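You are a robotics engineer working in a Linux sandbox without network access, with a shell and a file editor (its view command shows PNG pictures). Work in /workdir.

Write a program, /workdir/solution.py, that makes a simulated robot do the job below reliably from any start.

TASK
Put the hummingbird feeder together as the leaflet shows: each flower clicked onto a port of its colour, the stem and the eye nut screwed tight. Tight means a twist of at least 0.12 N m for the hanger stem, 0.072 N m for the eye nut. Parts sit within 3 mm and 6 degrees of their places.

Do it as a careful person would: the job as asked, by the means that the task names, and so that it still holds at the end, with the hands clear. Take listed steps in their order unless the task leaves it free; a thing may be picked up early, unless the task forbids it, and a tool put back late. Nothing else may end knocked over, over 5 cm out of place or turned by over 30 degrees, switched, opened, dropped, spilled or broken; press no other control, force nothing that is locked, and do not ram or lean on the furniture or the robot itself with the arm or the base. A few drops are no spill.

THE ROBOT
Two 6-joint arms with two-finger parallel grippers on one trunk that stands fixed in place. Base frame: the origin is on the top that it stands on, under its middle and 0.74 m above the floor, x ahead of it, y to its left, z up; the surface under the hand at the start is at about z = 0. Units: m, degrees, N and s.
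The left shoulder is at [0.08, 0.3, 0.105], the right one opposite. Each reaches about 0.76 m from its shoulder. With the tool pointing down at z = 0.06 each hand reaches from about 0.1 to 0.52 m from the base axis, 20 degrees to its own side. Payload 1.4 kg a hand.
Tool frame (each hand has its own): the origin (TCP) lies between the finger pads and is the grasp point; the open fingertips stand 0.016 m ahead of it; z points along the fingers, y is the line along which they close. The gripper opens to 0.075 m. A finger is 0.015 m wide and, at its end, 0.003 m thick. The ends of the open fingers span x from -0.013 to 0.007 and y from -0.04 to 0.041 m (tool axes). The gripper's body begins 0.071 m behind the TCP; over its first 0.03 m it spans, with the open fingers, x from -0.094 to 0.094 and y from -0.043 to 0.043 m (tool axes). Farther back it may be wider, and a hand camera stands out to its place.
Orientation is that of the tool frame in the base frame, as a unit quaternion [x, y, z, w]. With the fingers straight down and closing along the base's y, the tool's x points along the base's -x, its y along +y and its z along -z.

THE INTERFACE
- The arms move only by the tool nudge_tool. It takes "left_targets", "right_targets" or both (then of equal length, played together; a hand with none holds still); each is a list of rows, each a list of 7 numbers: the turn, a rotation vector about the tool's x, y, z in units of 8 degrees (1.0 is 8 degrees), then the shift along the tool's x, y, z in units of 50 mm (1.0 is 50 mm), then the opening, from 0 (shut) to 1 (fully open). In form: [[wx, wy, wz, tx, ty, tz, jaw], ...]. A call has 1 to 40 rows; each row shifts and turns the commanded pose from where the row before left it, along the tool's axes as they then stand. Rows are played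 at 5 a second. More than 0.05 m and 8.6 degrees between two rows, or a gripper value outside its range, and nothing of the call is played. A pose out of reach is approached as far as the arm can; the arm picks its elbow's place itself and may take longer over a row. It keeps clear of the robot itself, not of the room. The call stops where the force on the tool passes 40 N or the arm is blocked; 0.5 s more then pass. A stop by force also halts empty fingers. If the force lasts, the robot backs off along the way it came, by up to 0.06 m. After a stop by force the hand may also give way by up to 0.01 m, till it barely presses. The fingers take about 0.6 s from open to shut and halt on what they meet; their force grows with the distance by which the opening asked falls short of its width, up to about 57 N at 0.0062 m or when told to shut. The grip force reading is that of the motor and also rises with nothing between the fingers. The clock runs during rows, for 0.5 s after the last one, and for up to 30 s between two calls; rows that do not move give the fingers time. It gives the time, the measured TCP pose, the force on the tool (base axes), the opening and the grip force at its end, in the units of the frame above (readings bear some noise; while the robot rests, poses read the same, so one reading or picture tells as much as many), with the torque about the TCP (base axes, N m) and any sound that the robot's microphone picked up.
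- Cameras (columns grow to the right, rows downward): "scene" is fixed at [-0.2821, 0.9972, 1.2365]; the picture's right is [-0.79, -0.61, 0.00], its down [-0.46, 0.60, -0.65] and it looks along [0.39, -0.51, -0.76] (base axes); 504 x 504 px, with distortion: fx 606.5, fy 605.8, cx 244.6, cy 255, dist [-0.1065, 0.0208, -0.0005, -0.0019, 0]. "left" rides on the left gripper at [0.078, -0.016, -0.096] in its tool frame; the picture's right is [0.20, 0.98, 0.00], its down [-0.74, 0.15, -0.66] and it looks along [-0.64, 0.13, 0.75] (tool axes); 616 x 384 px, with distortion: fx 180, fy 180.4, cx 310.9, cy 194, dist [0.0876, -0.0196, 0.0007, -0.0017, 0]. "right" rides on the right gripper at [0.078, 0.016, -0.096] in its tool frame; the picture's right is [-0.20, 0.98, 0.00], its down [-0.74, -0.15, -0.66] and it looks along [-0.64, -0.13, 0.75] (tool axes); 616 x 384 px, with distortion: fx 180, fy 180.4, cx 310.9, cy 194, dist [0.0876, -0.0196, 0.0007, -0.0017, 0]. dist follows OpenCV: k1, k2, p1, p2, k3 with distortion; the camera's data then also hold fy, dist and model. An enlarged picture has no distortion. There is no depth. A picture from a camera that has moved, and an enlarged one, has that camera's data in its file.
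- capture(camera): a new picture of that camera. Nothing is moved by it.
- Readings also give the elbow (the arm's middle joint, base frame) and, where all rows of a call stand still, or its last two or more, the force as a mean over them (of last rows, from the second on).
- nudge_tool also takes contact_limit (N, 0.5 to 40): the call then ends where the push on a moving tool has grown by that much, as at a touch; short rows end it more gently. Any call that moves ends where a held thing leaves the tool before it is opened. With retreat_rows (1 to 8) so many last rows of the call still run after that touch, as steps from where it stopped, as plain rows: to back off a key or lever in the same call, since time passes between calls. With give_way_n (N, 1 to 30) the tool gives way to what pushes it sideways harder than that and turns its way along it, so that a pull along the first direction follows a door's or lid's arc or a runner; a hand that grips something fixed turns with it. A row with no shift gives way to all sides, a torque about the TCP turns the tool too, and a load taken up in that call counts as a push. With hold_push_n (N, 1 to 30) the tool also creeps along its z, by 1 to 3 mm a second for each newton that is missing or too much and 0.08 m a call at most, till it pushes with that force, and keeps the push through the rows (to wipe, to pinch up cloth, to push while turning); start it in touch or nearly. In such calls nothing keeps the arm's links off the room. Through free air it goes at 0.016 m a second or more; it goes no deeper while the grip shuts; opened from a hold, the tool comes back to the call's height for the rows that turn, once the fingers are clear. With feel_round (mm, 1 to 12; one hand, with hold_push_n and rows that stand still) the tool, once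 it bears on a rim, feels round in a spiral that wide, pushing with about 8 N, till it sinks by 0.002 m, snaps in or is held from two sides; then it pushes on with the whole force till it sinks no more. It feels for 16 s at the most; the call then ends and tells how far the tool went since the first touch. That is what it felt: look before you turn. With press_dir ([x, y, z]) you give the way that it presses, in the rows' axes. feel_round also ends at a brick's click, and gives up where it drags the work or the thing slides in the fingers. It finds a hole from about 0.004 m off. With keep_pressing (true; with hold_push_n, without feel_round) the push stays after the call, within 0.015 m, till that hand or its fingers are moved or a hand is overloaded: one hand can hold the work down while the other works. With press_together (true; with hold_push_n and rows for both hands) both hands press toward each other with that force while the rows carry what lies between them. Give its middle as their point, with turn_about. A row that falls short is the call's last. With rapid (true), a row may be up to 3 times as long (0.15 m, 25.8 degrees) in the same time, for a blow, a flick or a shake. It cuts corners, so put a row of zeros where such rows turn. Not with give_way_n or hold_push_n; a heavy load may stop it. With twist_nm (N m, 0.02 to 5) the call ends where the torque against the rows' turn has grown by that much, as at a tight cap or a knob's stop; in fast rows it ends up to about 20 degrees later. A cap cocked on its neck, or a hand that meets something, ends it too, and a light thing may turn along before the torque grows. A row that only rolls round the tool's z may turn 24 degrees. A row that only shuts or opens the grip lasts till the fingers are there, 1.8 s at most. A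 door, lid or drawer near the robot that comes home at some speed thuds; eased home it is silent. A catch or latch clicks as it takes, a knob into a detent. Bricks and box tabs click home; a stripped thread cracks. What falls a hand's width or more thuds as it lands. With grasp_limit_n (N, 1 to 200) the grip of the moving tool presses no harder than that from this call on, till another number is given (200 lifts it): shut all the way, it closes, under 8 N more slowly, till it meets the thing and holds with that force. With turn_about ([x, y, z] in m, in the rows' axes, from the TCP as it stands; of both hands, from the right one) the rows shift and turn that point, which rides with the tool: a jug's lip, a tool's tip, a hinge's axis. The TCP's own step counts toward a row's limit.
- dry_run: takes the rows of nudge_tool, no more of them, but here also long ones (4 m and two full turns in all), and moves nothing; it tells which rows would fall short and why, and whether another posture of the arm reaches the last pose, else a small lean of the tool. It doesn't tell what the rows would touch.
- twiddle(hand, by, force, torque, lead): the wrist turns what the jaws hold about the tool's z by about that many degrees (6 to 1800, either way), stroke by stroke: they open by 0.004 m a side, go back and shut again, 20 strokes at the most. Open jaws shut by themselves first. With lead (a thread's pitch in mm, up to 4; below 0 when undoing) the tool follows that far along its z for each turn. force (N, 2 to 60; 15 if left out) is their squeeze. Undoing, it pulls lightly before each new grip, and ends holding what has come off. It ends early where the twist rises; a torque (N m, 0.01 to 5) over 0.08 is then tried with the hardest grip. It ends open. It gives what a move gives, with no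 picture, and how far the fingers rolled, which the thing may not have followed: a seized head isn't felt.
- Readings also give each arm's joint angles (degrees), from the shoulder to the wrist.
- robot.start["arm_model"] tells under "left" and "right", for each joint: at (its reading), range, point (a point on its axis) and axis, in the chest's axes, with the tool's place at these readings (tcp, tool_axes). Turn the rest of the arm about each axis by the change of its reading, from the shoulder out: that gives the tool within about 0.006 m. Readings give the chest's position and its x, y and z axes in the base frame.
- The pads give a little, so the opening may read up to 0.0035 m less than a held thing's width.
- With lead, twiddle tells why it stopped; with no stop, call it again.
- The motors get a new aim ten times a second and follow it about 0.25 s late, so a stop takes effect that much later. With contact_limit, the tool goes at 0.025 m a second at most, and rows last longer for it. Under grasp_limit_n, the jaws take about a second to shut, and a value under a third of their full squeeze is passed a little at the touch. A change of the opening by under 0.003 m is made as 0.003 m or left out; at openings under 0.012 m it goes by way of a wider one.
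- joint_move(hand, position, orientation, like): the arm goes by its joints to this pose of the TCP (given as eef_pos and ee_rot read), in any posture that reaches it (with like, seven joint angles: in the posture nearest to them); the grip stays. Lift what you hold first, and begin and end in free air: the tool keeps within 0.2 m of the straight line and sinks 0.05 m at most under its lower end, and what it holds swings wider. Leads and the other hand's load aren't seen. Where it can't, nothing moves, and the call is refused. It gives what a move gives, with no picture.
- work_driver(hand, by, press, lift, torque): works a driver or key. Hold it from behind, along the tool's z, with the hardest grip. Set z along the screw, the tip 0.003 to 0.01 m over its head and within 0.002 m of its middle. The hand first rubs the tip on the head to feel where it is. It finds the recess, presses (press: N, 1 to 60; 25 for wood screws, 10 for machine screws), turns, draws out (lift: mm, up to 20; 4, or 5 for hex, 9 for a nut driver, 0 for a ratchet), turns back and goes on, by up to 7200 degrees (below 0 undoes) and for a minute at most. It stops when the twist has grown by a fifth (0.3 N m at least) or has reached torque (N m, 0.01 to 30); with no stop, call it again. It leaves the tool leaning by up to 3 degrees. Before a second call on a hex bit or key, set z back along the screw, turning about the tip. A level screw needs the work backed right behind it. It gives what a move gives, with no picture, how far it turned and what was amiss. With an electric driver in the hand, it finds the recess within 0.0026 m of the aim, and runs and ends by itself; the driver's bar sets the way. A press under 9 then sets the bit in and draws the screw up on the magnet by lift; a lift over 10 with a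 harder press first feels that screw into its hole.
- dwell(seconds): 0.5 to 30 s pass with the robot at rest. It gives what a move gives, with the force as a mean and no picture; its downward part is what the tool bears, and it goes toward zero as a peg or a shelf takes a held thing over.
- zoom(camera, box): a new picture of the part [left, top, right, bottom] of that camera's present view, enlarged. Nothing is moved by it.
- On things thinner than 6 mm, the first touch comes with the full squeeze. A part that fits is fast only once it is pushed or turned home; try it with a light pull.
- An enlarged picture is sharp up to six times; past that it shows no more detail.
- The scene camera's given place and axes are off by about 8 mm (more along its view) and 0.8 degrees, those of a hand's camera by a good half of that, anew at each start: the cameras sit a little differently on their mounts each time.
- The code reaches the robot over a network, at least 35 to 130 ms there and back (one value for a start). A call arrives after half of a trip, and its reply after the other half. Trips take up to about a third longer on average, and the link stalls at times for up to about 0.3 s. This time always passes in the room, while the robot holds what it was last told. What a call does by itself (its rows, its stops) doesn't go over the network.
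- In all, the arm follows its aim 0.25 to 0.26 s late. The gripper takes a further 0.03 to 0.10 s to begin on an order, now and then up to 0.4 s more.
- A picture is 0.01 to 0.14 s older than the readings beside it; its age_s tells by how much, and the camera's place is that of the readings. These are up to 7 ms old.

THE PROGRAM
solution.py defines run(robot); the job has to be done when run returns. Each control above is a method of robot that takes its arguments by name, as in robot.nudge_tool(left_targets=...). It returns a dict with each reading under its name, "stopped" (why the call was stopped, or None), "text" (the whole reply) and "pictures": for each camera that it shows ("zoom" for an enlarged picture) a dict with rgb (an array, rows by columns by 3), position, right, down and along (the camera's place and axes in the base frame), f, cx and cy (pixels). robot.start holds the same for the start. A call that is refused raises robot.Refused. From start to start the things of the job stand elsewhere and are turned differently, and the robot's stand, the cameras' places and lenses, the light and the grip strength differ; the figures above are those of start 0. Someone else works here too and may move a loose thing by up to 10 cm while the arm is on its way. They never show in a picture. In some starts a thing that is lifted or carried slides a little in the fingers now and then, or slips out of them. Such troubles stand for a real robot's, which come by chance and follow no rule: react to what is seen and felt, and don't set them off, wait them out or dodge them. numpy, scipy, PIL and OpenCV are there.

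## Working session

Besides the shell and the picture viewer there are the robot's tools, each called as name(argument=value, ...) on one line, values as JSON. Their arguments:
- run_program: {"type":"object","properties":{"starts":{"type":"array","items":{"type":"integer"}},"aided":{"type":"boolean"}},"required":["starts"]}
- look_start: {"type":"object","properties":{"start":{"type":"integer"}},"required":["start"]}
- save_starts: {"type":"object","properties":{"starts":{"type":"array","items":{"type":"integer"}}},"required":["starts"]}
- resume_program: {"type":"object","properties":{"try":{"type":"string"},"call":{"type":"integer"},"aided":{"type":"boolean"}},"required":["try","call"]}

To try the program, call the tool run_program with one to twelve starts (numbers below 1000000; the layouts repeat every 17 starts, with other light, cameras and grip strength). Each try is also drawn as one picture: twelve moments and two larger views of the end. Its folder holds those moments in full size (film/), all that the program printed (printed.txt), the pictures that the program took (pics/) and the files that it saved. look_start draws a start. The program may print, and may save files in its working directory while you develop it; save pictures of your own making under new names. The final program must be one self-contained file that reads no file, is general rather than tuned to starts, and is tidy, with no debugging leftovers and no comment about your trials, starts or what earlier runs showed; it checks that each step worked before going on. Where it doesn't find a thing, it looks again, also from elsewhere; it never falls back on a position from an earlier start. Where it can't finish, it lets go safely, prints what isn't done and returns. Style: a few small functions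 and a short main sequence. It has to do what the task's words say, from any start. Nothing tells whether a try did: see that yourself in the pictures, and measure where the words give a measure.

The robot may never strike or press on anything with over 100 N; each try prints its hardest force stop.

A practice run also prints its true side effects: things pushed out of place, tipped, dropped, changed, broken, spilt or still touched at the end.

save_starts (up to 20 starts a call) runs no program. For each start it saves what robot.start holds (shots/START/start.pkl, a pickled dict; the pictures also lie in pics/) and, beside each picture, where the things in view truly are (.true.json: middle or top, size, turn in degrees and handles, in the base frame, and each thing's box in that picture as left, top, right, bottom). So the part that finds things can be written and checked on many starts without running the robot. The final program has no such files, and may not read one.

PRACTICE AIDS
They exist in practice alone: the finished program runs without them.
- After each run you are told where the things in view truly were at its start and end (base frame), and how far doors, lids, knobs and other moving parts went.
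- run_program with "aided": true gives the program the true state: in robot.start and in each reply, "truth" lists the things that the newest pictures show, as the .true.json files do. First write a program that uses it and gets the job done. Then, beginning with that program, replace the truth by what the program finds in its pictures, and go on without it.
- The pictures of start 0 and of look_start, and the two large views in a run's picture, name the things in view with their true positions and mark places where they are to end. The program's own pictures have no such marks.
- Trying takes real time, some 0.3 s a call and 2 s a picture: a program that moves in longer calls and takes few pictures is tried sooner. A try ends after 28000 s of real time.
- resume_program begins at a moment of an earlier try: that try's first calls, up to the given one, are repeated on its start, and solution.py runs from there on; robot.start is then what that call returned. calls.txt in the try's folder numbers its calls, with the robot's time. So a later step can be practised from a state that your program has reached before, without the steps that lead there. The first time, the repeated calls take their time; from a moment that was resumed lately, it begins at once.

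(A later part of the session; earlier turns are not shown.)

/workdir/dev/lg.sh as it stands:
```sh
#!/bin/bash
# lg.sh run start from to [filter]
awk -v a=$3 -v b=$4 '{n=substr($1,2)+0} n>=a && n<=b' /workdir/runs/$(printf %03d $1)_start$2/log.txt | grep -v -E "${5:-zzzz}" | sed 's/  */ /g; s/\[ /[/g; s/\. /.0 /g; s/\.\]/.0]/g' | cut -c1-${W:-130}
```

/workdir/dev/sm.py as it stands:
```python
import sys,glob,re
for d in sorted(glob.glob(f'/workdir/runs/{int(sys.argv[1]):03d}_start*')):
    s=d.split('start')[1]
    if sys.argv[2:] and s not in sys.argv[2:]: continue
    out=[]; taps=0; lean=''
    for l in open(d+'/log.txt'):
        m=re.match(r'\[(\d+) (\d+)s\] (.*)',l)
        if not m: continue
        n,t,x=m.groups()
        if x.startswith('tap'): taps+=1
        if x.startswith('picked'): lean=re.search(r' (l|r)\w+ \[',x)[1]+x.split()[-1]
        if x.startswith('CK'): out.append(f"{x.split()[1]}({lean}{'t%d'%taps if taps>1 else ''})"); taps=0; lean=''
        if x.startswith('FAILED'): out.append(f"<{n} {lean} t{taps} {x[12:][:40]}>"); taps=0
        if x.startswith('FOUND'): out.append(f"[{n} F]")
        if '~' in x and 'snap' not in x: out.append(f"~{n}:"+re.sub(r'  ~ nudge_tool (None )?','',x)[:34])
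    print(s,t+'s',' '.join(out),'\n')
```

run_program(starts=[101,102,103,104,105,106,107,108,109,110,111,112])

```text
start 101: the program ran to its end; ended at 969 s after 746 calls; force stops 0; side effects: none; picture: runs/030_start101/film.png
truly, at the start (base frame, m): nectar basin middle [0.295, -0.231, 0.042], turned -93.0 degrees; perch ring middle [0.232, 0.038, 0.006], turned -86.0 degrees; feeder cover middle [0.275, -0.438, 0.011], turned -101.0 degrees; sealing ring middle [0.307, 0.211, 0.004], turned -177.0 degrees; rain guard middle [0.488, -0.405, 0.014], turned 91.0 degrees; ant moat middle [0.097, -0.514, 0.013], turned 172.0 degrees; yellow feeding flower middle [0.148, -0.437, 0.006], turned -156.0 degrees; white feeding flower middle [0.546, -0.508, 0.006], turned -138.0 degrees; yellow feeding flower middle [0.326, -0.581, 0.006], turned -99.0 degrees; white feeding flower middle [0.052, -0.706, 0.006], turned 106.0 degrees; yellow feeding flower middle [0.105, -0.64, 0.006], turned 105.0 degrees; white feeding flower middle [0.441, -0.576, 0.006], turned 98.0 degrees; hanger stem middle [0.434, 0.17, 0.061], turned -57.0 degrees; eye nut middle [0.127, 0.197, 0.013], turned -111.0 degrees; leaflet middle [0.562, -0.095, 0.133], turned -95.0 degrees
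truly, at the end (base frame, m): nectar basin middle [0.254, 0.034, 0.042], turned -79.0 degrees; perch ring middle [0.254, 0.035, 0.036], turned -112.0 degrees; feeder cover middle [0.254, 0.034, 0.053], turned -34.0 degrees; sealing ring middle [0.254, 0.035, 0.068], turned 106.0 degrees; rain guard middle [0.255, 0.035, 0.142], turned 133.0 degrees; ant moat middle [0.254, 0.035, 0.169], turned -60.0 degrees; yellow feeding flower middle [0.231, 0.081, 0.054], turned -50.0 degrees; white feeding flower middle [0.202, 0.037, 0.054], turned -89.0 degrees; yellow feeding flower middle [0.225, -0.01, 0.054], turned -28.0 degrees; hanger stem middle [0.254, 0.034, 0.132], turned -172.0 degrees; eye nut middle [0.254, 0.034, 0.202], turned -175.0 degrees
last CK 17 fails 0 real 2250 cpu 51 rss 167

start 102: the program ran to its end; ended at 1071 s after 832 calls; force stops 0; side effects: none; picture: runs/030_start102/film.png
truly, at the start (base frame, m): nectar basin middle [0.288, 0.194, 0.042], turned -93.0 degrees; perch ring middle [0.297, 0.489, 0.006], turned -83.0 degrees; feeder cover middle [0.279, -0.076, 0.011], turned -96.0 degrees; sealing ring middle [0.01, 0.469, 0.004], turned -52.0 degrees; rain guard middle [0.457, 0.111, 0.014], turned -86.0 degrees; ant moat middle [0.441, -0.027, 0.013], turned -74.0 degrees; yellow feeding flower middle [0.575, -0.065, 0.006], turned 72.0 degrees; white feeding flower middle [0.045, -0.117, 0.006], turned -17.0 degrees; yellow feeding flower middle [0.327, -0.225, 0.006], turned -50.0 degrees; white feeding flower middle [0.155, 0.148, 0.006], turned -115.0 degrees; yellow feeding flower middle [0.457, -0.183, 0.006], turned 39.0 degrees; white feeding flower middle [0.069, 0.102, 0.006], turned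 -110.0 degrees; hanger stem middle [0.295, 0.66, 0.061], turned -90.0 degrees; eye nut middle [0.425, 0.733, 0.013], turned 108.0 degrees; leaflet middle [0.614, 0.452, 0.133], turned -85.0 degrees; notched upright middle [0.365, -0.715, 0.043], turned -82.0 degrees
truly, at the end (base frame, m): nectar basin middle [0.258, 0.017, 0.042], turned -114.0 degrees; perch ring middle [0.258, 0.017, 0.036], turned -156.0 degrees; feeder cover middle [0.258, 0.017, 0.053], turned -177.0 degrees; rain guard middle [0.258, 0.018, 0.142], turned -153.0 degrees; ant moat middle [0.259, 0.018, 0.169], turned -81.0 degrees; yellow feeding flower middle [0.305, -0.007, 0.054], turned 85.0 degrees; white feeding flower middle [0.261, -0.036, 0.054], turned -21.0 degrees; yellow feeding flower middle [0.213, -0.012, 0.054], turned -40.0 degrees; yellow feeding flower middle [0.255, 0.07, 0.054], turned 71.0 degrees; white feeding flower middle [0.211, 0.041, 0.054], turned -154.0 degrees; hanger stem middle [0.258, 0.017, 0.132], turned 109.0 degrees; eye nut middle [0.258, 0.017, 0.202], turned 15.0 degrees; green treat drum middle [0.255, -0.725, 0.019], turned -83.0 degrees; notched upright middle [0.365, -0.715, 0.043], turned -82.0 degrees; treat cup middle [0.135, -0.77, 0.018], turned -90.0 degrees; notched upright middle [0.365, -0.79, 0.043], turned -96.0 degrees
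last CK 17 fails 1 real 2406 cpu 93 rss 196

start 103: the program ran to its end; ended at 1002 s after 812 calls; force stops 0; side effects: none; picture: runs/030_start103/film.png
truly, at the start (base frame, m): nectar basin middle [0.258, -0.185, 0.042], turned 174.0 degrees; perch ring middle [0.245, 0.098, 0.006], turned 172.0 degrees; feeder cover middle [0.123, -0.473, 0.011], turned -96.0 degrees; sealing ring middle [0.307, 0.342, 0.004], turned 32.0 degrees; rain guard middle [0.455, -0.381, 0.014], turned -57.0 degrees; ant moat middle [0.183, -0.672, 0.013], turned -84.0 degrees; yellow feeding flower middle [0.319, -0.56, 0.006], turned 1.0 degrees; white feeding flower middle [0.34, -0.649, 0.006], turned -96.0 degrees; yellow feeding flower middle [0.293, -0.474, 0.006], turned -79.0 degrees; white feeding flower middle [0.406, -0.65, 0.006], turned -8.0 degrees; yellow feeding flower middle [0.499, -0.606, 0.006], turned 159.0 degrees; white feeding flower middle [0.136, -0.337, 0.006], turned -126.0 degrees; hanger stem middle [0.333, 0.266, 0.061], turned -93.0 degrees; eye nut middle [0.419, 0.038, 0.013], turned -1.0 degrees; leaflet middle [0.585, 0.007, 0.133], turned -101.0 degrees
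truly, at the end (base frame, m): nectar basin middle [0.242, 0.023, 0.042], turned 165.0 degrees; perch ring middle [0.242, 0.024, 0.036], turned 136.0 degrees; feeder cover middle [0.243, 0.024, 0.053], turned -5.0 degrees; sealing ring middle [0.243, 0.024, 0.068], turned -51.0 degrees; rain guard middle [0.242, 0.022, 0.142], turned 2.0 degrees; ant moat middle [0.242, 0.022, 0.169], turned 46.0 degrees; yellow feeding flower middle [0.238, -0.029, 0.054], turned 64.0 degrees; white feeding flower middle [0.247, 0.077, 0.054], turned -1.0 degrees; yellow feeding flower middle [0.199, 0.055, 0.054], turned -8.0 degrees; white feeding flower middle [0.286, -0.006, 0.054], turned 63.0 degrees; yellow feeding flower middle [0.291, 0.046, 0.054], turned -172.0 degrees; white feeding flower middle [0.195, 0.002, 0.054], turned 59.0 degrees; hanger stem middle [0.242, 0.023, 0.132], turned 151.0 degrees; eye nut middle [0.242, 0.023, 0.202], turned -90.0 degrees
last CK 17 fails 1 real 2390 cpu 53 rss 167

start 104: the program ran to its end; ended at 988 s after 794 calls; force stops 0; side effects: none; picture: runs/030_start104/film.png
truly, at the start (base frame, m): nectar basin middle [0.274, 0.04, 0.042], turned -68.0 degrees; perch ring middle [0.303, 0.274, 0.006], turned 89.0 degrees; feeder cover middle [0.278, -0.187, 0.011], turned 91.0 degrees; sealing ring middle [0.144, 0.43, 0.004], turned -49.0 degrees; rain guard middle [0.551, -0.089, 0.014], turned -136.0 degrees; ant moat middle [0.412, -0.296, 0.013], turned -16.0 degrees; yellow feeding flower middle [0.435, -0.421, 0.006], turned -79.0 degrees; white feeding flower middle [0.151, -0.265, 0.006], turned 47.0 degrees; yellow feeding flower middle [0.212, -0.308, 0.006], turned -4.0 degrees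; white feeding flower middle [0.537, -0.29, 0.006], turned -71.0 degrees; yellow feeding flower middle [0.221, -0.372, 0.006], turned -177.0 degrees; white feeding flower middle [0.101, -0.061, 0.006], turned 81.0 degrees; hanger stem middle [0.308, 0.418, 0.061], turned -119.0 degrees; eye nut middle [0.231, 0.486, 0.013], turned 149.0 degrees; leaflet middle [0.574, 0.27, 0.133], turned -100.0 degrees
truly, at the end (base frame, m): nectar basin middle [0.236, 0.019, 0.042], turned -86.0 degrees; perch ring middle [0.236, 0.02, 0.036], turned 61.0 degrees; feeder cover middle [0.236, 0.019, 0.053], turned 104.0 degrees; sealing ring middle [0.236, 0.019, 0.068], turned -161.0 degrees; rain guard middle [0.235, 0.019, 0.142], turned -113.0 degrees; ant moat middle [0.236, 0.018, 0.169], turned 33.0 degrees; yellow feeding flower middle [0.288, 0.031, 0.054], turned -20.0 degrees; white feeding flower middle [0.185, 0.006, 0.054], turned -167.0 degrees; yellow feeding flower middle [0.221, -0.032, 0.054], turned 92.0 degrees; white feeding flower middle [0.273, -0.02, 0.054], turned -20.0 degrees; white feeding flower middle [0.251, 0.07, 0.054], turned 123.0 degrees; hanger stem middle [0.236, 0.019, 0.132], turned 128.0 degrees; eye nut middle [0.236, 0.019, 0.202], turned -19.0 degrees; leaflet middle [0.574, 0.27, 0.133], turned -100.0 degrees
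last CK 17 fails 0 real 2262 cpu 51 rss 170

start 105: the program ran to its end; ended at 1001 s after 792 calls; force stops 0; side effects: none; picture: runs/030_start105/film.png
truly, at the start (base frame, m): nectar basin middle [0.365, -0.157, 0.042], turned -179.0 degrees; perch ring middle [0.24, 0.104, 0.006], turned 82.0 degrees; feeder cover middle [0.232, -0.418, 0.011], turned -53.0 degrees; sealing ring middle [0.452, 0.136, 0.004], turned -126.0 degrees; rain guard middle [0.587, -0.308, 0.014], turned 75.0 degrees; ant moat middle [0.5, -0.454, 0.013], turned 171.0 degrees; yellow feeding flower middle [0.18, -0.578, 0.006], turned 147.0 degrees; white feeding flower middle [0.245, -0.696, 0.006], turned 165.0 degrees; yellow feeding flower middle [0.406, -0.496, 0.006], turned 154.0 degrees; white feeding flower middle [0.494, -0.595, 0.006], turned -105.0 degrees; yellow feeding flower middle [0.601, -0.483, 0.006], turned -34.0 degrees; white feeding flower middle [0.199, -0.639, 0.006], turned 139.0 degrees; hanger stem middle [0.427, 0.22, 0.061], turned -84.0 degrees; eye nut middle [0.351, 0.331, 0.013], turned -173.0 degrees; leaflet middle [0.603, 0.032, 0.133], turned -86.0 degrees
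truly, at the end (base frame, m): nectar basin middle [0.223, 0.026, 0.042], turned 165.0 degrees; perch ring middle [0.223, 0.026, 0.036], turned -1.0 degrees; feeder cover middle [0.224, 0.025, 0.053], turned 20.0 degrees; sealing ring middle [0.224, 0.026, 0.068], turned 126.0 degrees; rain guard middle [0.224, 0.026, 0.142], turned 118.0 degrees; ant moat middle [0.224, 0.025, 0.169], turned -76.0 degrees; yellow feeding flower middle [0.241, -0.024, 0.054], turned -127.0 degrees; white feeding flower middle [0.276, 0.016, 0.054], turned -128.0 degrees; yellow feeding flower middle [0.172, 0.035, 0.054], turned 172.0 degrees; white feeding flower middle [0.189, -0.015, 0.054], turned -75.0 degrees; white feeding flower middle [0.206, 0.075, 0.054], turned -128.0 degrees; hanger stem middle [0.223, 0.026, 0.132], turned 161.0 degrees; eye nut middle [0.223, 0.026, 0.202], turned -24.0 degrees
last CK 17 fails 0 real 2357 cpu 88 rss 196

start 106: the program ran to its end; ended at 1188 s after 871 calls; force stops 0; side effects: none; picture: runs/030_start106/film.png
truly, at the start (base frame, m): nectar basin middle [0.278, -0.224, 0.042], turned -87.0 degrees; perch ring middle [0.301, 0.008, 0.006], turned -76.0 degrees; feeder cover middle [0.235, -0.45, 0.011], turned -70.0 degrees; sealing ring middle [0.123, -0.054, 0.004], turned 161.0 degrees; rain guard middle [0.462, -0.369, 0.014], turned -95.0 degrees; ant moat middle [0.418, -0.504, 0.013], turned -79.0 degrees; yellow feeding flower middle [0.401, -0.589, 0.006], turned 157.0 degrees; white feeding flower middle [0.113, -0.589, 0.006], turned 178.0 degrees; yellow feeding flower middle [0.291, -0.688, 0.006], turned -142.0 degrees; white feeding flower middle [0.043, -0.443, 0.006], turned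 107.0 degrees; yellow feeding flower middle [0.278, -0.611, 0.006], turned 2.0 degrees; white feeding flower middle [0.444, -0.67, 0.006], turned 65.0 degrees; hanger stem middle [0.218, 0.206, 0.061], turned -129.0 degrees; eye nut middle [0.061, 0.106, 0.013], turned -164.0 degrees; leaflet middle [0.571, -0.076, 0.133], turned -89.0 degrees
truly, at the end (base frame, m): nectar basin middle [0.264, 0.033, 0.042], turned -71.0 degrees; perch ring middle [0.263, 0.034, 0.036], turned -76.0 degrees; feeder cover middle [0.264, 0.034, 0.053], turned 3.0 degrees; rain guard middle [0.264, 0.034, 0.142], turned -54.0 degrees; ant moat middle [0.263, 0.034, 0.169], turned -10.0 degrees; yellow feeding flower middle [0.267, -0.019, 0.054], turned -125.0 degrees; white feeding flower middle [0.262, 0.087, 0.054], turned -165.0 degrees; yellow feeding flower middle [0.309, 0.062, 0.054], turned -34.0 degrees; white feeding flower middle [0.22, 0.005, 0.054], turned -36.0 degrees; yellow feeding flower middle [0.217, 0.058, 0.054], turned 112.0 degrees; eye nut middle [0.264, 0.033, 0.202], turned 87.0 degrees
last CK 17 fails 2 real 2632 cpu 58 rss 167

start 107: the program ran to its end; ended at 1283 s after 1024 calls; force stops 1, the hardest at 40 N; side effects: none; picture: runs/030_start107/film.png
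truly, at the start (base frame, m): nectar basin middle [0.257, 0.265, 0.042], turned -97.0 degrees; perch ring middle [0.136, 0.527, 0.006], turned 65.0 degrees; feeder cover middle [0.185, 0.057, 0.011], turned -103.0 degrees; sealing ring middle [0.031, 0.749, 0.004], turned -169.0 degrees; rain guard middle [0.522, 0.183, 0.014], turned 138.0 degrees; ant moat middle [0.454, 0.007, 0.013], turned 89.0 degrees; yellow feeding flower middle [0.304, -0.275, 0.006], turned 73.0 degrees; white feeding flower middle [0.252, -0.17, 0.006], turned -89.0 degrees; yellow feeding flower middle [0.333, -0.064, 0.006], turned 46.0 degrees; white feeding flower middle [0.259, -0.081, 0.006], turned -89.0 degrees; yellow feeding flower middle [0.141, -0.117, 0.006], turned 165.0 degrees; white feeding flower middle [0.419, -0.205, 0.006], turned 9.0 degrees; hanger stem middle [0.322, 0.574, 0.061], turned -96.0 degrees; eye nut middle [0.387, 0.729, 0.013], turned -171.0 degrees; leaflet middle [0.558, 0.52, 0.133], turned -89.0 degrees; notched upright middle [0.315, -0.665, 0.043], turned -82.0 degrees
truly, at the end (base frame, m): nectar basin middle [0.267, 0.08, 0.042], turned -115.0 degrees; perch ring middle [0.266, 0.081, 0.036], turned -30.0 degrees; feeder cover middle [0.267, 0.08, 0.053], turned -75.0 degrees; rain guard middle [0.268, 0.079, 0.142], turned 145.0 degrees; ant moat middle [0.268, 0.079, 0.169], turned 132.0 degrees; yellow feeding flower middle [0.281, 0.131, 0.054], turned 165.0 degrees; white feeding flower middle [0.253, 0.029, 0.054], turned -59.0 degrees; yellow feeding flower middle [0.215, 0.067, 0.054], turned -123.0 degrees; white feeding flower middle [0.229, 0.118, 0.054], turned 132.0 degrees; hanger stem middle [0.267, 0.08, 0.132], turned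 169.0 degrees; eye nut middle [0.267, 0.08, 0.202], turned 23.0 degrees; notched upright middle [0.315, -0.665, 0.043], turned -82.0 degrees; green treat drum middle [0.205, -0.675, 0.019], turned -83.0 degrees; treat cup middle [0.085, -0.72, 0.018], turned -90.0 degrees; leaflet middle [0.558, 0.52, 0.133], turned -89.0 degrees; purple treat drum middle [0.205, -0.8, 0.019], turned -95.0 degrees
last CK 17 fails 1 real 3122 cpu 61 rss 167

start 108: the program ran to its end; ended at 166 s after 135 calls; force stops 0; side effects: none; picture: runs/030_start108/film.png
truly, at the start (base frame, m): nectar basin middle [0.243, -0.113, 0.042], turned -169.0 degrees; perch ring middle [0.305, 0.149, 0.006], turned -169.0 degrees; feeder cover middle [0.224, -0.349, 0.011], turned -103.0 degrees; sealing ring middle [0.07, 0.049, 0.004], turned -76.0 degrees; rain guard middle [0.422, -0.28, 0.014], turned -91.0 degrees; ant moat middle [0.556, -0.466, 0.013], turned 136.0 degrees; yellow feeding flower middle [0.208, -0.51, 0.006], turned -169.0 degrees; white feeding flower middle [0.354, -0.42, 0.006], turned 2.0 degrees; yellow feeding flower middle [0.239, -0.604, 0.006], turned -29.0 degrees; white feeding flower middle [0.423, -0.433, 0.006], turned -144.0 degrees; yellow feeding flower middle [0.596, -0.221, 0.006], turned -34.0 degrees; white feeding flower middle [0.438, -0.085, 0.006], turned -121.0 degrees; hanger stem middle [0.342, 0.315, 0.061], turned -96.0 degrees; eye nut middle [0.048, 0.136, 0.013], turned 145.0 degrees; leaflet middle [0.626, 0.071, 0.133], turned -88.0 degrees
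truly, at the end (base frame, m): nectar basin middle [0.24, 0.018, 0.042], turned -147.0 degrees; perch ring middle [0.24, 0.019, 0.036], turned 170.0 degrees; feeder cover middle [0.24, 0.018, 0.053], turned -10.0 degrees; sealing ring middle [0.07, 0.049, 0.004], turned -76.0 degrees; rain guard middle [0.422, -0.28, 0.014], turned -91.0 degrees; yellow feeding flower middle [0.208, -0.51, 0.006], turned -169.0 degrees; white feeding flower middle [0.354, -0.42, 0.006], turned 2.0 degrees; yellow feeding flower middle [0.239, -0.604, 0.006], turned -29.0 degrees; white feeding flower middle [0.423, -0.433, 0.006], turned -144.0 degrees; yellow feeding flower middle [0.683, -0.212, 0.006], turned -25.0 degrees; white feeding flower middle [0.438, -0.085, 0.006], turned -121.0 degrees; hanger stem middle [0.342, 0.315, 0.061], turned -96.0 degrees; eye nut middle [0.048, 0.136, 0.013], turned 145.0 degrees; leaflet middle [0.626, 0.071, 0.133], turned -88.0 degrees
(scene, part, goal)
    ~~~~~^^^^^^^^^^^^^^^^^^^
  File "solution.py", line 1250, in relay
    raise Failed("no way to take the " + part.kind.name)
<run_path>.Failed: no way to take the yellow flower

last CK 3 fails 7 real 378 cpu 35 rss 167

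start 109: the program ran to its end; ended at 1042 s after 898 calls; force stops 1, the hardest at 40 N; side effects: none; picture: runs/030_start109/film.png
truly, at the start (base frame, m): nectar basin middle [0.175, -0.111, 0.042], turned -91.0 degrees; perch ring middle [0.29, 0.176, 0.006], turned 2.0 degrees; feeder cover middle [0.269, -0.325, 0.011], turned 97.0 degrees; sealing ring middle [0.146, 0.215, 0.004], turned 148.0 degrees; rain guard middle [0.445, -0.234, 0.014], turned -96.0 degrees; ant moat middle [0.547, -0.392, 0.013], turned -11.0 degrees; yellow feeding flower middle [0.112, -0.536, 0.006], turned -24.0 degrees; white feeding flower middle [0.122, -0.394, 0.006], turned -13.0 degrees; yellow feeding flower middle [0.232, -0.509, 0.006], turned -81.0 degrees; white feeding flower middle [0.56, -0.227, 0.006], turned 47.0 degrees; yellow feeding flower middle [0.339, -0.508, 0.006], turned 154.0 degrees; white feeding flower middle [0.405, -0.462, 0.006], turned -52.0 degrees; hanger stem middle [0.248, 0.346, 0.061], turned -122.0 degrees; eye nut middle [0.125, 0.116, 0.013], turned -149.0 degrees; leaflet middle [0.584, 0.073, 0.133], turned -99.0 degrees
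truly, at the end (base frame, m): nectar basin middle [0.242, 0.003, 0.042], turned -135.0 degrees; perch ring middle [0.242, 0.003, 0.036], turned -59.0 degrees; feeder cover middle [0.241, 0.004, 0.053], turned 119.0 degrees; rain guard middle [0.242, 0.004, 0.142], turned -72.0 degrees; ant moat middle [0.241, 0.003, 0.169], turned 90.0 degrees; white feeding flower middle [0.195, -0.022, 0.054], turned -3.0 degrees; yellow feeding flower middle [0.196, 0.031, 0.054], turned -5.0 degrees; white feeding flower middle [0.287, -0.023, 0.054], turned -64.0 degrees; eye nut middle [0.242, 0.003, 0.202], turned -130.0 degrees
last CK 17 fails 1 real 2448 cpu 97 rss 196

start 110: the program ran to its end; ended at 1026 s after 851 calls; force stops 0; side effects: none; picture: runs/030_start110/film.png
truly, at the start (base frame, m): nectar basin middle [0.324, 0.216, 0.042], turned -106.0 degrees; perch ring middle [0.206, 0.494, 0.006], turned -4.0 degrees; feeder cover middle [0.204, -0.026, 0.011], turned 130.0 degrees; sealing ring middle [0.282, 0.725, 0.004], turned 33.0 degrees; rain guard middle [0.591, 0.073, 0.014], turned -134.0 degrees; ant moat middle [0.337, -0.304, 0.013], turned -46.0 degrees; yellow feeding flower middle [0.553, -0.189, 0.006], turned 82.0 degrees; white feeding flower middle [0.404, 0.032, 0.006], turned 149.0 degrees; yellow feeding flower middle [0.164, -0.178, 0.006], turned 5.0 degrees; white feeding flower middle [0.097, 0.179, 0.006], turned -9.0 degrees; yellow feeding flower middle [0.55, -0.043, 0.006], turned 83.0 degrees; white feeding flower middle [0.478, -0.061, 0.006], turned -112.0 degrees; hanger stem middle [0.391, 0.586, 0.061], turned -53.0 degrees; eye nut middle [0.343, 0.682, 0.013], turned -147.0 degrees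; leaflet middle [0.624, 0.444, 0.133], turned -89.0 degrees; notched upright middle [0.365, -0.715, 0.043], turned -82.0 degrees
truly, at the end (base frame, m): nectar basin middle [0.25, 0.017, 0.042], turned -169.0 degrees; perch ring middle [0.25, 0.018, 0.036], turned -147.0 degrees; feeder cover middle [0.249, 0.018, 0.053], turned 134.0 degrees; rain guard middle [0.25, 0.016, 0.142], turned -179.0 degrees; ant moat middle [0.25, 0.017, 0.169], turned 21.0 degrees; yellow feeding flower middle [0.287, 0.055, 0.054], turned 114.0 degrees; white feeding flower middle [0.211, -0.02, 0.054], turned 87.0 degrees; yellow feeding flower middle [0.262, -0.034, 0.054], turned 43.0 degrees; white feeding flower middle [0.236, 0.069, 0.054], turned -37.0 degrees; yellow feeding flower middle [0.198, 0.032, 0.054], turned 115.0 degrees; white feeding flower middle [0.3, 0.003, 0.054], turned -102.0 degrees; hanger stem middle [0.25, 0.017, 0.132], turned 174.0 degrees; eye nut middle [0.25, 0.017, 0.202], turned -17.0 degrees; green treat drum middle [0.255, -0.725, 0.019], turned -83.0 degrees; notched upright middle [0.365, -0.715, 0.043], turned -82.0 degrees; treat cup middle [0.135, -0.77, 0.018], turned -90.0 degrees
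last CK 17 fails 0 real 2377 cpu 54 rss 167

start 111: the program ran to its end; ended at 1002 s after 766 calls; force stops 0; side effects: none; picture: runs/030_start111/film.png
truly, at the start (base frame, m): nectar basin middle [0.304, -0.192, 0.042], turned -92.0 degrees; perch ring middle [0.26, 0.026, 0.006], turned 83.0 degrees; feeder cover middle [0.294, -0.401, 0.011], turned -76.0 degrees; sealing ring middle [0.176, 0.238, 0.004], turned 22.0 degrees; rain guard middle [0.524, -0.335, 0.014], turned 99.0 degrees; ant moat middle [0.469, -0.53, 0.013], turned 43.0 degrees; yellow feeding flower middle [0.129, -0.469, 0.006], turned -29.0 degrees; white feeding flower middle [0.315, -0.61, 0.006], turned -117.0 degrees; yellow feeding flower middle [0.394, -0.613, 0.006], turned 153.0 degrees; white feeding flower middle [0.027, -0.61, 0.006], turned 121.0 degrees; yellow feeding flower middle [0.303, -0.542, 0.006], turned -93.0 degrees; white feeding flower middle [0.122, -0.619, 0.006], turned 170.0 degrees; hanger stem middle [0.487, 0.229, 0.061], turned -56.0 degrees; eye nut middle [0.277, 0.287, 0.013], turned -5.0 degrees; leaflet middle [0.63, 0.039, 0.133], turned -87.0 degrees
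truly, at the end (base frame, m): perch ring middle [0.23, 0.017, 0.036], turned -27.0 degrees; feeder cover middle [0.229, 0.017, 0.053], turned -107.0 degrees; rain guard middle [0.23, 0.017, 0.142], turned 121.0 degrees; ant moat middle [0.229, 0.015, 0.169], turned 113.0 degrees; yellow feeding flower middle [0.178, 0.032, 0.054], turned 29.0 degrees; white feeding flower middle [0.279, 0.001, 0.054], turned -66.0 degrees; hanger stem middle [0.23, 0.016, 0.132], turned 159.0 degrees; eye nut middle [0.23, 0.016, 0.202], turned 143.0 degrees
last CK 17 fails 1 real 2365 cpu 47 rss 167

start 112: the program ran to its end; ended at 968 s after 776 calls; force stops 0; side effects: none; picture: runs/030_start112/film.png
truly, at the start (base frame, m): nectar basin middle [0.262, 0.205, 0.042], turned -78.0 degrees; perch ring middle [0.353, 0.449, 0.006], turned 89.0 degrees; feeder cover middle [0.162, -0.01, 0.011], turned 164.0 degrees; sealing ring middle [0.064, 0.458, 0.004], turned 47.0 degrees; rain guard middle [0.451, 0.094, 0.014], turned -170.0 degrees; ant moat middle [0.517, -0.073, 0.013], turned 41.0 degrees; yellow feeding flower middle [0.186, -0.252, 0.006], turned -49.0 degrees; white feeding flower middle [0.128, -0.147, 0.006], turned 161.0 degrees; yellow feeding flower middle [0.444, -0.178, 0.006], turned 127.0 degrees; white feeding flower middle [0.247, -0.154, 0.006], turned 95.0 degrees; yellow feeding flower middle [0.34, -0.28, 0.006], turned 80.0 degrees; white feeding flower middle [0.254, -0.204, 0.006], turned 21.0 degrees; hanger stem middle [0.467, 0.587, 0.061], turned -74.0 degrees; eye nut middle [0.26, 0.6, 0.013], turned 61.0 degrees; leaflet middle [0.64, 0.389, 0.133], turned -90.0 degrees
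truly, at the end (base frame, m): nectar basin middle [0.229, 0.023, 0.042], turned -150.0 degrees; perch ring middle [0.23, 0.023, 0.036], turned -33.0 degrees; feeder cover middle [0.23, 0.023, 0.053], turned 129.0 degrees; rain guard middle [0.23, 0.023, 0.142], turned 134.0 degrees; ant moat middle [0.229, 0.022, 0.169], turned 75.0 degrees; yellow feeding flower middle [0.238, -0.029, 0.054], turned -15.0 degrees; white feeding flower middle [0.189, -0.01, 0.054], turned 120.0 degrees; yellow feeding flower middle [0.181, 0.042, 0.054], turned 102.0 degrees; white feeding flower middle [0.28, 0.004, 0.054], turned 49.0 degrees; white feeding flower middle [0.222, 0.076, 0.054], turned 58.0 degrees; hanger stem middle [0.229, 0.023, 0.132], turned 124.0 degrees; eye nut middle [0.229, 0.023, 0.202], turned -29.0 degrees; green treat drum middle [0.255, -0.725, 0.019], turned -83.0 degrees; notched upright middle [0.365, -0.715, 0.043], turned -82.0 degrees; treat cup middle [0.135, -0.77, 0.018], turned -90.0 degrees; notched upright middle [0.365, -0.79, 0.043], turned -96.0 degrees
last CK 17 fails 2 real 2194 cpu 52 rss 167
```

```bash
cd /workdir/dev; mkdir -p bak11; cp p[1-9]*.py bak11/; python3 sm.py 30; W=200 ./lg.sh 30 108 100 140
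```

```text
101 969s 0() 1(r0) 2(r1) 3(r7) 4(r1) 5(r0) 6(r0) 7(r0) 8(r15t2) 9(r0) 10(l0) 11(l8t2) 12() 13(r24) 14(r24) 15(l15) 16() 17() 

102 1071s 0() <83 l0 t0 basin is not as it was left> [92 F] 1(l0) 2(l1) 3(l1) 4(r0) 5(r6) 6(r1) 7(l1) 8(l1) 9(r1) 10(l0) 11(l15t3) 12() 13(l24t2) 14(r24) 15(l25) 16() 17() 

103 1002s 0() 1(r0) 2(r1) 3(r7) 4(r1) 5(r1) <201  t0 of the right arm's reach> 6(r15) 7(r1) 8(r16t2) 9(r16) 10(l0) 11(l15) 12() 13(r24) 14(r24t2) 15(r24) 16() 17() 

104 988s 0() 1(l1) 2(r8) 3(l7) 4(r0) 5(r0) 6(r8) 7(l1) 8(r8) 9(r16t2) 10(l1) 11(l15t2) 12() 13(r32) 14(r24) 15(l25t2) 16() 17() 

105 1001s 0() 1(r1) 2(r0) 3(r7) 4(r0) 5(r0) 6(r0) 7(r0) 8(r1) 9(r16) 10(l16) 11(l15t3) 12() 13(r32) 14(r24) 15(l23) 16() 17() 

106 1188s 0() 1(r0) 2(r1t2) 3(r7) 4(r16) 5(r1) 6(r18t2) 7(r16) 8(r1) 9(r0) 10(l1) 11(l8) 12() <542  t0 rain guard is not as it was left> [545 F] 13(r24) ~596:stopped in row 5 (right hand): the <599 r24 t0 ant moat slipped out of the fingers> [632 F] 14(r32) 15(r24t2) 16() 17() 

107 1283s 0() 1(l1) 2(l0) 3(l0) 4(r1) 5(l8) 6(r16) 7(l8) 8(r0) <529 r18 t11 white flower does not go on> ~533:stopped in row 1 (right hand): the 9(r16) 10(l14) 11(l7t2) 12() 13(l23t2) 14(l23t2) 15(l23t4) 16() 17() 

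108 165s 0() 1(l0) 2(r0) 3(r7) <132  t0 yellow flower is not as it was left> [135 F] <135  t0 ay to take the yellow flower> <135  t0 ay to take the yellow flower> <135  t0 ay to take the yellow flower> <135  t0 ay to take the yellow flower> <135  t0 ay to take the yellow flower> <135  t0 ay to take the yellow flower> 

109 1042s 0() 1(l1) 2(r0) 3(r0) 4(r1) <173  t0 yellow flower is not as it was left> [176 F] 5(r0) 6(r0) 7(r14t2) 8(r1) 9(r0) 10(l0) 11(l15t3) 12() 13(r24) 14(r24) 15(l23) 16() 17() 

110 1026s 0() 1(l0) 2(l1) 3(l0) 4(r0) 5(r1) 6(r16) 7(l8) ~288:left hand out of reach, approached 8(l1) 9(r16) 10(l16t2) 11(l15) 12() 13(l39t7) 14(r24) 15(l24t2) 16() 17() 

111 1002s 0() 1(r0) 2(r1) 3(r0) 4(r0) 5(r0) 6(r16) 7(r1) 8(r0) 9(r1) 10(l0) 11(l15) 12() 13(r23t3) 14(r24) <590  t0 lying nut is not as it was left> [593 F] 15(l24t2) 16() 17() 

112 968s 0() 1(l0) 2(l1) 3(l7) 4(r0) 5(r1) 6(r0) 7(r8) 8(r1) <273  t0 white flower is not as it was left> [276 F] 9(r0) 10(l1) <391 l31 t1 hanger stem has turned in the fingers> 11(l31) 12() 13(l31) 14(r32) 15(l24) 16() 17() 

[100 128s] creep [-0.6 0.2 45.5] tilt [0.1 -0.2] F [0.6, 0.0, -0.1]
[101 129s] creep [-1.8 -0.3 43.7] tilt [0.4 0.1] F [0.8, 0.4, 0.1]
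[104 132s] held 0.93 width 26.4 [0.6 -0.3 23.9] tilt [0.5 -0.8]
[104 132s] look basin True [244.4 -112.6 0.5] tilt [0.1 0.1]
[105 134s] creep [-0.9 -0.6 48.7] tilt [0.1 -0.7] F [0.7, -0.1, 0.1]
[106 134s] held 0.98 width 26.4 [0.6 -0.3 23.9] tilt [0.7 -0.4]
[106 134s] look basin True [244.3 -112.8 0.6] tilt [-0.0 0.1]
[107 136s] creep [-0.7 -1.0 46.8] tilt [0.2 -0.0 ] F [0.4, -0.3, -0.2]
[108 137s] creep [0.3 -0.9 44.9] tilt [0.1 -0.1] F [1.1, -0.7, -0.8]
[108 137s] aligned [0.3 -0.9 44.9] tilt [0.1 -0.1] F [1.1, -0.7, -0.8]
[109 138s] tap [0.0 1.1 35.4] tilt [-0.1 0.2] F [-0.1, -0.1, -0.2]
[110 141s] slid [0.3 1.3 0.0 ] tilt [-0.6 0.0 ] F [2.9, -0.3, 7.5]
[113 143s] look cover True [242.7 -111.9 42.9] tilt [0.2 -0.1]
[113 143s] look basin True [242.5 -111.7 0.9] tilt [0.3 -0.3]
[113 143s] CK 2 mount cover real 335 cpu 31
[114 143s] grasp right [42.0 3.0 20.0 -27.0 1.0 -5.0] 1 r8:10.0
[116 146s] travel right [42.0 2.0 12.0 -18.0 1.0 -5.0] lean 8
[117 146s] look basin True [244.5 -112.1 0.8] tilt [-0.1 -0.1]
[119 147s] look basin True [243.9 -111.6 0.6] tilt [-0.1 -0.1]
[122 151s] picked basin right [243.9 -111.6] lean 7
[124 154s] travel right [58.0 25.0 -9.0 -19.0 2.0 1.0] lean 7
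[128 158s] look basin True [240.8 19.2 1.4] tilt [0.1 -0.3]
[128 158s] put down
[128 158s] CK 3 centre_feeder real 365 cpu 32
[128 158s] grasp None None 0
[128 158s] no direct pick
[129 158s] grasp right [5.0 51.0 -32.0 -43.0 18.0 28.0] 1 r32:10.0
[131 162s] travel right [5.0 51.0 -40.0 -34.0 18.0 28.0] lean 32
[132 162s] look yellow flower False [599.3 -220.9 -0.0 ] tilt [0.0 0.0]
[132 162s] FAILED: the yellow flower is not as it was left
[134 165s] travel right [25.0 0.0 0.0 -6.0 0.0 90.0] lean 11
[135 165s] FOUND yellow flower [687.7 -210.9 -0.0 ]
[135 165s] grasp None None 0
[135 165s] no direct pick
[135 165s] grasp None None 0
[135 165s] no direct pick
[135 165s] FAILED: no way to take the yellow flower
[135 165s] grasp None None 0
[135 165s] no direct pick
[135 165s] grasp None None 0
[135 165s] no direct pick
[135 165s] FAILED: no way to take the yellow flower
[135 165s] grasp None None 0
[135 165s] no direct pick
[135 165s] grasp None None 0
[135 165s] no direct pick
[135 165s] FAILED: no way to take the yellow flower
[135 165s] grasp None None 0
[135 165s] no direct pick
[135 165s] grasp None None 0
[135 165s] no direct pick
[135 165s] FAILED: no way to take the yellow flower
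[135 165s] grasp None None 0
[135 165s] no direct pick
[135 165s] grasp None None 0
[135 165s] no direct pick
[135 165s] FAILED: no way to take the yellow flower
[135 165s] grasp None None 0
[135 165s] no direct pick
[135 165s] grasp None None 0
[135 165s] no direct pick
[135 165s] FAILED: no way to take the yellow flower
[135 165s] Traceback (most recent call last):
```

```bash
cd /workdir/dev; W=220 ./lg.sh 30 106 570 640 'creep'; echo; grep -n "stopped in" /workdir/runs/030_start109/log.txt | cut -c1-400; echo;  W=200 ./lg.sh 30 103 185 215 creep
```

```text
[570 755s] held 1.00 width 22.2 [11.2 -0.4 34.4] tilt [0.8 -0.8]
[570 755s] look basin True [254.3 30.7 0.0 ] tilt [-0.0 0.0]
[572 756s] held 0.99 width 22.2 [11.2 -0.4 34.4] tilt [0.3 -0.7]
[572 756s] look basin True [254.3 31.0 0.3] tilt [-0.0 -0.2]
[577 763s] held 1.00 width 22.2 [11.2 -0.4 34.4] tilt [1.2 -0.1]
[577 763s] look basin True [253.5 30.9 -0.4] tilt [0.0 -0.0]
[579 764s] held 1.00 width 22.2 [11.2 -0.4 34.4] tilt [0.7 -0.4]
[579 764s] look basin True [253.5 30.9 -0.4] tilt [-0.0 -0.1]
[581 767s] aligned [-0.1 -0.1 53.7] tilt [-0.1 -0.1] F [1.4, -0.2, 2.3]
[582 769s] tap [0.2 -0.7 43.6] tilt [0.7 0.2] F [0.0, 0.5, 0.7]
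[583 771s] slid [-0.2 1.0 0.4] tilt [-0.5 0.0 ] F [2.1, 2.4, 3.4]
[586 774s] look rain guard True [253.8 30.8 127.1] tilt [0.2 -0.0 ]
[586 774s] look basin True [253.5 31.4 -0.8] tilt [0.3 -0.3]
[586 774s] CK 13 mount rain guard real 1704 cpu 46
[587 774s] grasp right [-30.0 23.0 11.0 -56.0 0.0 1.0] 1 r24:10.0
[589 779s] travel right [-30.0 21.0 4.0 -48.0 0.0 1.0] lean 24
[590 779s] look ant moat True [409.5 -507.9 0.4] tilt [0.8 -0.8]
[592 781s] look ant moat True [409.2 -507.9 0.4] tilt [1.0 -0.6]
[596 788s] ~ nudge_tool stopped in row 5 (right hand): the held thing left the tool; the commanded pose is now the measured one stopped in row 5 (right hand): the held thing left the tool; the commanded pose is now the m
[597 788s] held 0.49 width 34.2 [11.8 0.0 29.6] tilt [0.0 0.1]
[597 788s] picked ant moat right [409.2 -507.9] lean 24
[599 793s] FAILED: the ant moat slipped out of the fingers
[601 796s] travel right [50.0 0.0 0.0 -6.0 0.0 -90.0] lean 7
[604 800s] travel right [-45.0 -10.0 8.0 -10.0 0.0 0.0] lean 13
[606 806s] travel left [-75.0 0.0 0.0 -6.0 0.0 -90.0] lean 2
[609 812s] travel left [45.0 -10.0 8.0 -10.0 0.0 0.0] lean 8
[611 817s] travel right [75.0 0.0 0.0 -6.0 0.0 90.0] lean 7
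[614 823s] travel right [-45.0 -10.0 8.0 -10.0 0.0 0.0] lean 13
[616 826s] travel left [-25.0 0.0 0.0 -6.0 0.0 90.0] lean 2
[619 830s] travel left [45.0 -10.0 8.0 -10.0 0.0 0.0] lean 8
[621 834s] travel right [50.0 0.0 0.0 -6.0 0.0 90.0] lean 8
[624 840s] travel right [-45.0 -10.0 8.0 -10.0 0.0 0.0] lean 14
[626 845s] travel left [-50.0 0.0 0.0 -6.0 0.0 -90.0] lean 2
[629 850s] travel left [45.0 -10.0 8.0 -10.0 0.0 0.0] lean 9
[631 853s] travel right [25.0 0.0 0.0 -6.0 0.0 -90.0] lean 8
[632 853s] FOUND ant moat [410.7 -514.5 -0.0 ]
[633 853s] grasp right [-28.0 19.0 19.0 -66.0 -11.0 -18.0] 1 r32:10.0
[635 858s] travel right [-28.0 16.0 13.0 -57.0 -11.0 -18.0] lean 33
[636 858s] look ant moat True [409.0 -509.9 0.3] tilt [0.5 -0.6]
[638 859s] look ant moat True [409.7 -507.3 0.7] tilt [0.5 -0.7]

295:[507 507s]   ~ nudge_tool stopped in row 4 (right hand): the force on the tool passed its limit at 40 N (the readings are from after the stop); the commanded pose is now the measured one heard: snap | stopped in row 4 (right hand): the force on the tool passed its limit at 40 N (the readings are from after the stop); the commanded pose is now the measured one

[186 219s] held 1.00 width 26.4 [-0.9 -0.3 17.8] tilt [0.1 -0.8]
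[186 219s] look basin True [243.6 16.7 0.3] tilt [0.0 0.1]
[188 221s] held 1.00 width 26.4 [-0.9 -0.3 17.8] tilt [0.6 -0.2]
[188 221s] look basin True [243.1 16.9 0.8] tilt [0.1 -0.0 ]
[190 224s] aligned [-0.5 0.6 10.5] tilt [0.2 0.0 ] F [0.5, -1.2, 0.9]
[191 225s] tap [-0.3 0.6 6.0 ] tilt [-0.0 0.1] F [1.8, 1.3, 4.4]
[192 227s] press 9 [-0.0 0.4 2.6] tilt [0.0 0.2] F [0.3, -1.2, 10.8]
[193 228s] ~ nudge_tool None heard: snap
[193 228s] press 16 [0.0 0.6 -2.7] tilt [0.2 0.4] F [0.1, 0.0, 16.4]
[194 230s] click True [-0.8 0.1 -0.9] tilt [0.4 0.4] F [0.6, -0.1, 3.4]
[197 232s] look yellow flower True [267.9 -30.9 51.2] tilt [-0.0 -0.0]
[197 232s] look basin True [243.4 17.0 1.3] tilt [-0.1 -0.3]
[197 232s] CK 5 mount yellow flower real 528 cpu 34
[198 232s] grasp right [-44.0 59.0 -45.0 -19.0 16.0 -111.0] 1 r16:5.0
[200 239s] travel right [-44.0 61.0 -57.0 -8.0 16.0 -111.0] lean 16
[201 239s] look yellow flower True [499.5 -611.0 1.9] tilt [0.0 0.0]
[201 239s] FAILED: out of the right arm's reach
[202 239s] grasp right [-26.0 56.0 -39.0 -22.0 -14.0 112.0] 1 r16:10.0
[204 245s] travel right [-26.0 57.0 -49.0 -13.0 -14.0 112.0] lean 15
[205 245s] look yellow flower True [501.6 -608.5 1.3] tilt [-0.0 -0.0]
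[208 247s] look yellow flower True [501.0 -608.3 -0.3] tilt [-0.0 -0.0]
[209 249s] felt [500.2 -610.0 5.3] 8.1
[214 254s] held 1.00 width 26.0 [0.8 0.1 18.1] tilt [-0.0 -0.0]
```

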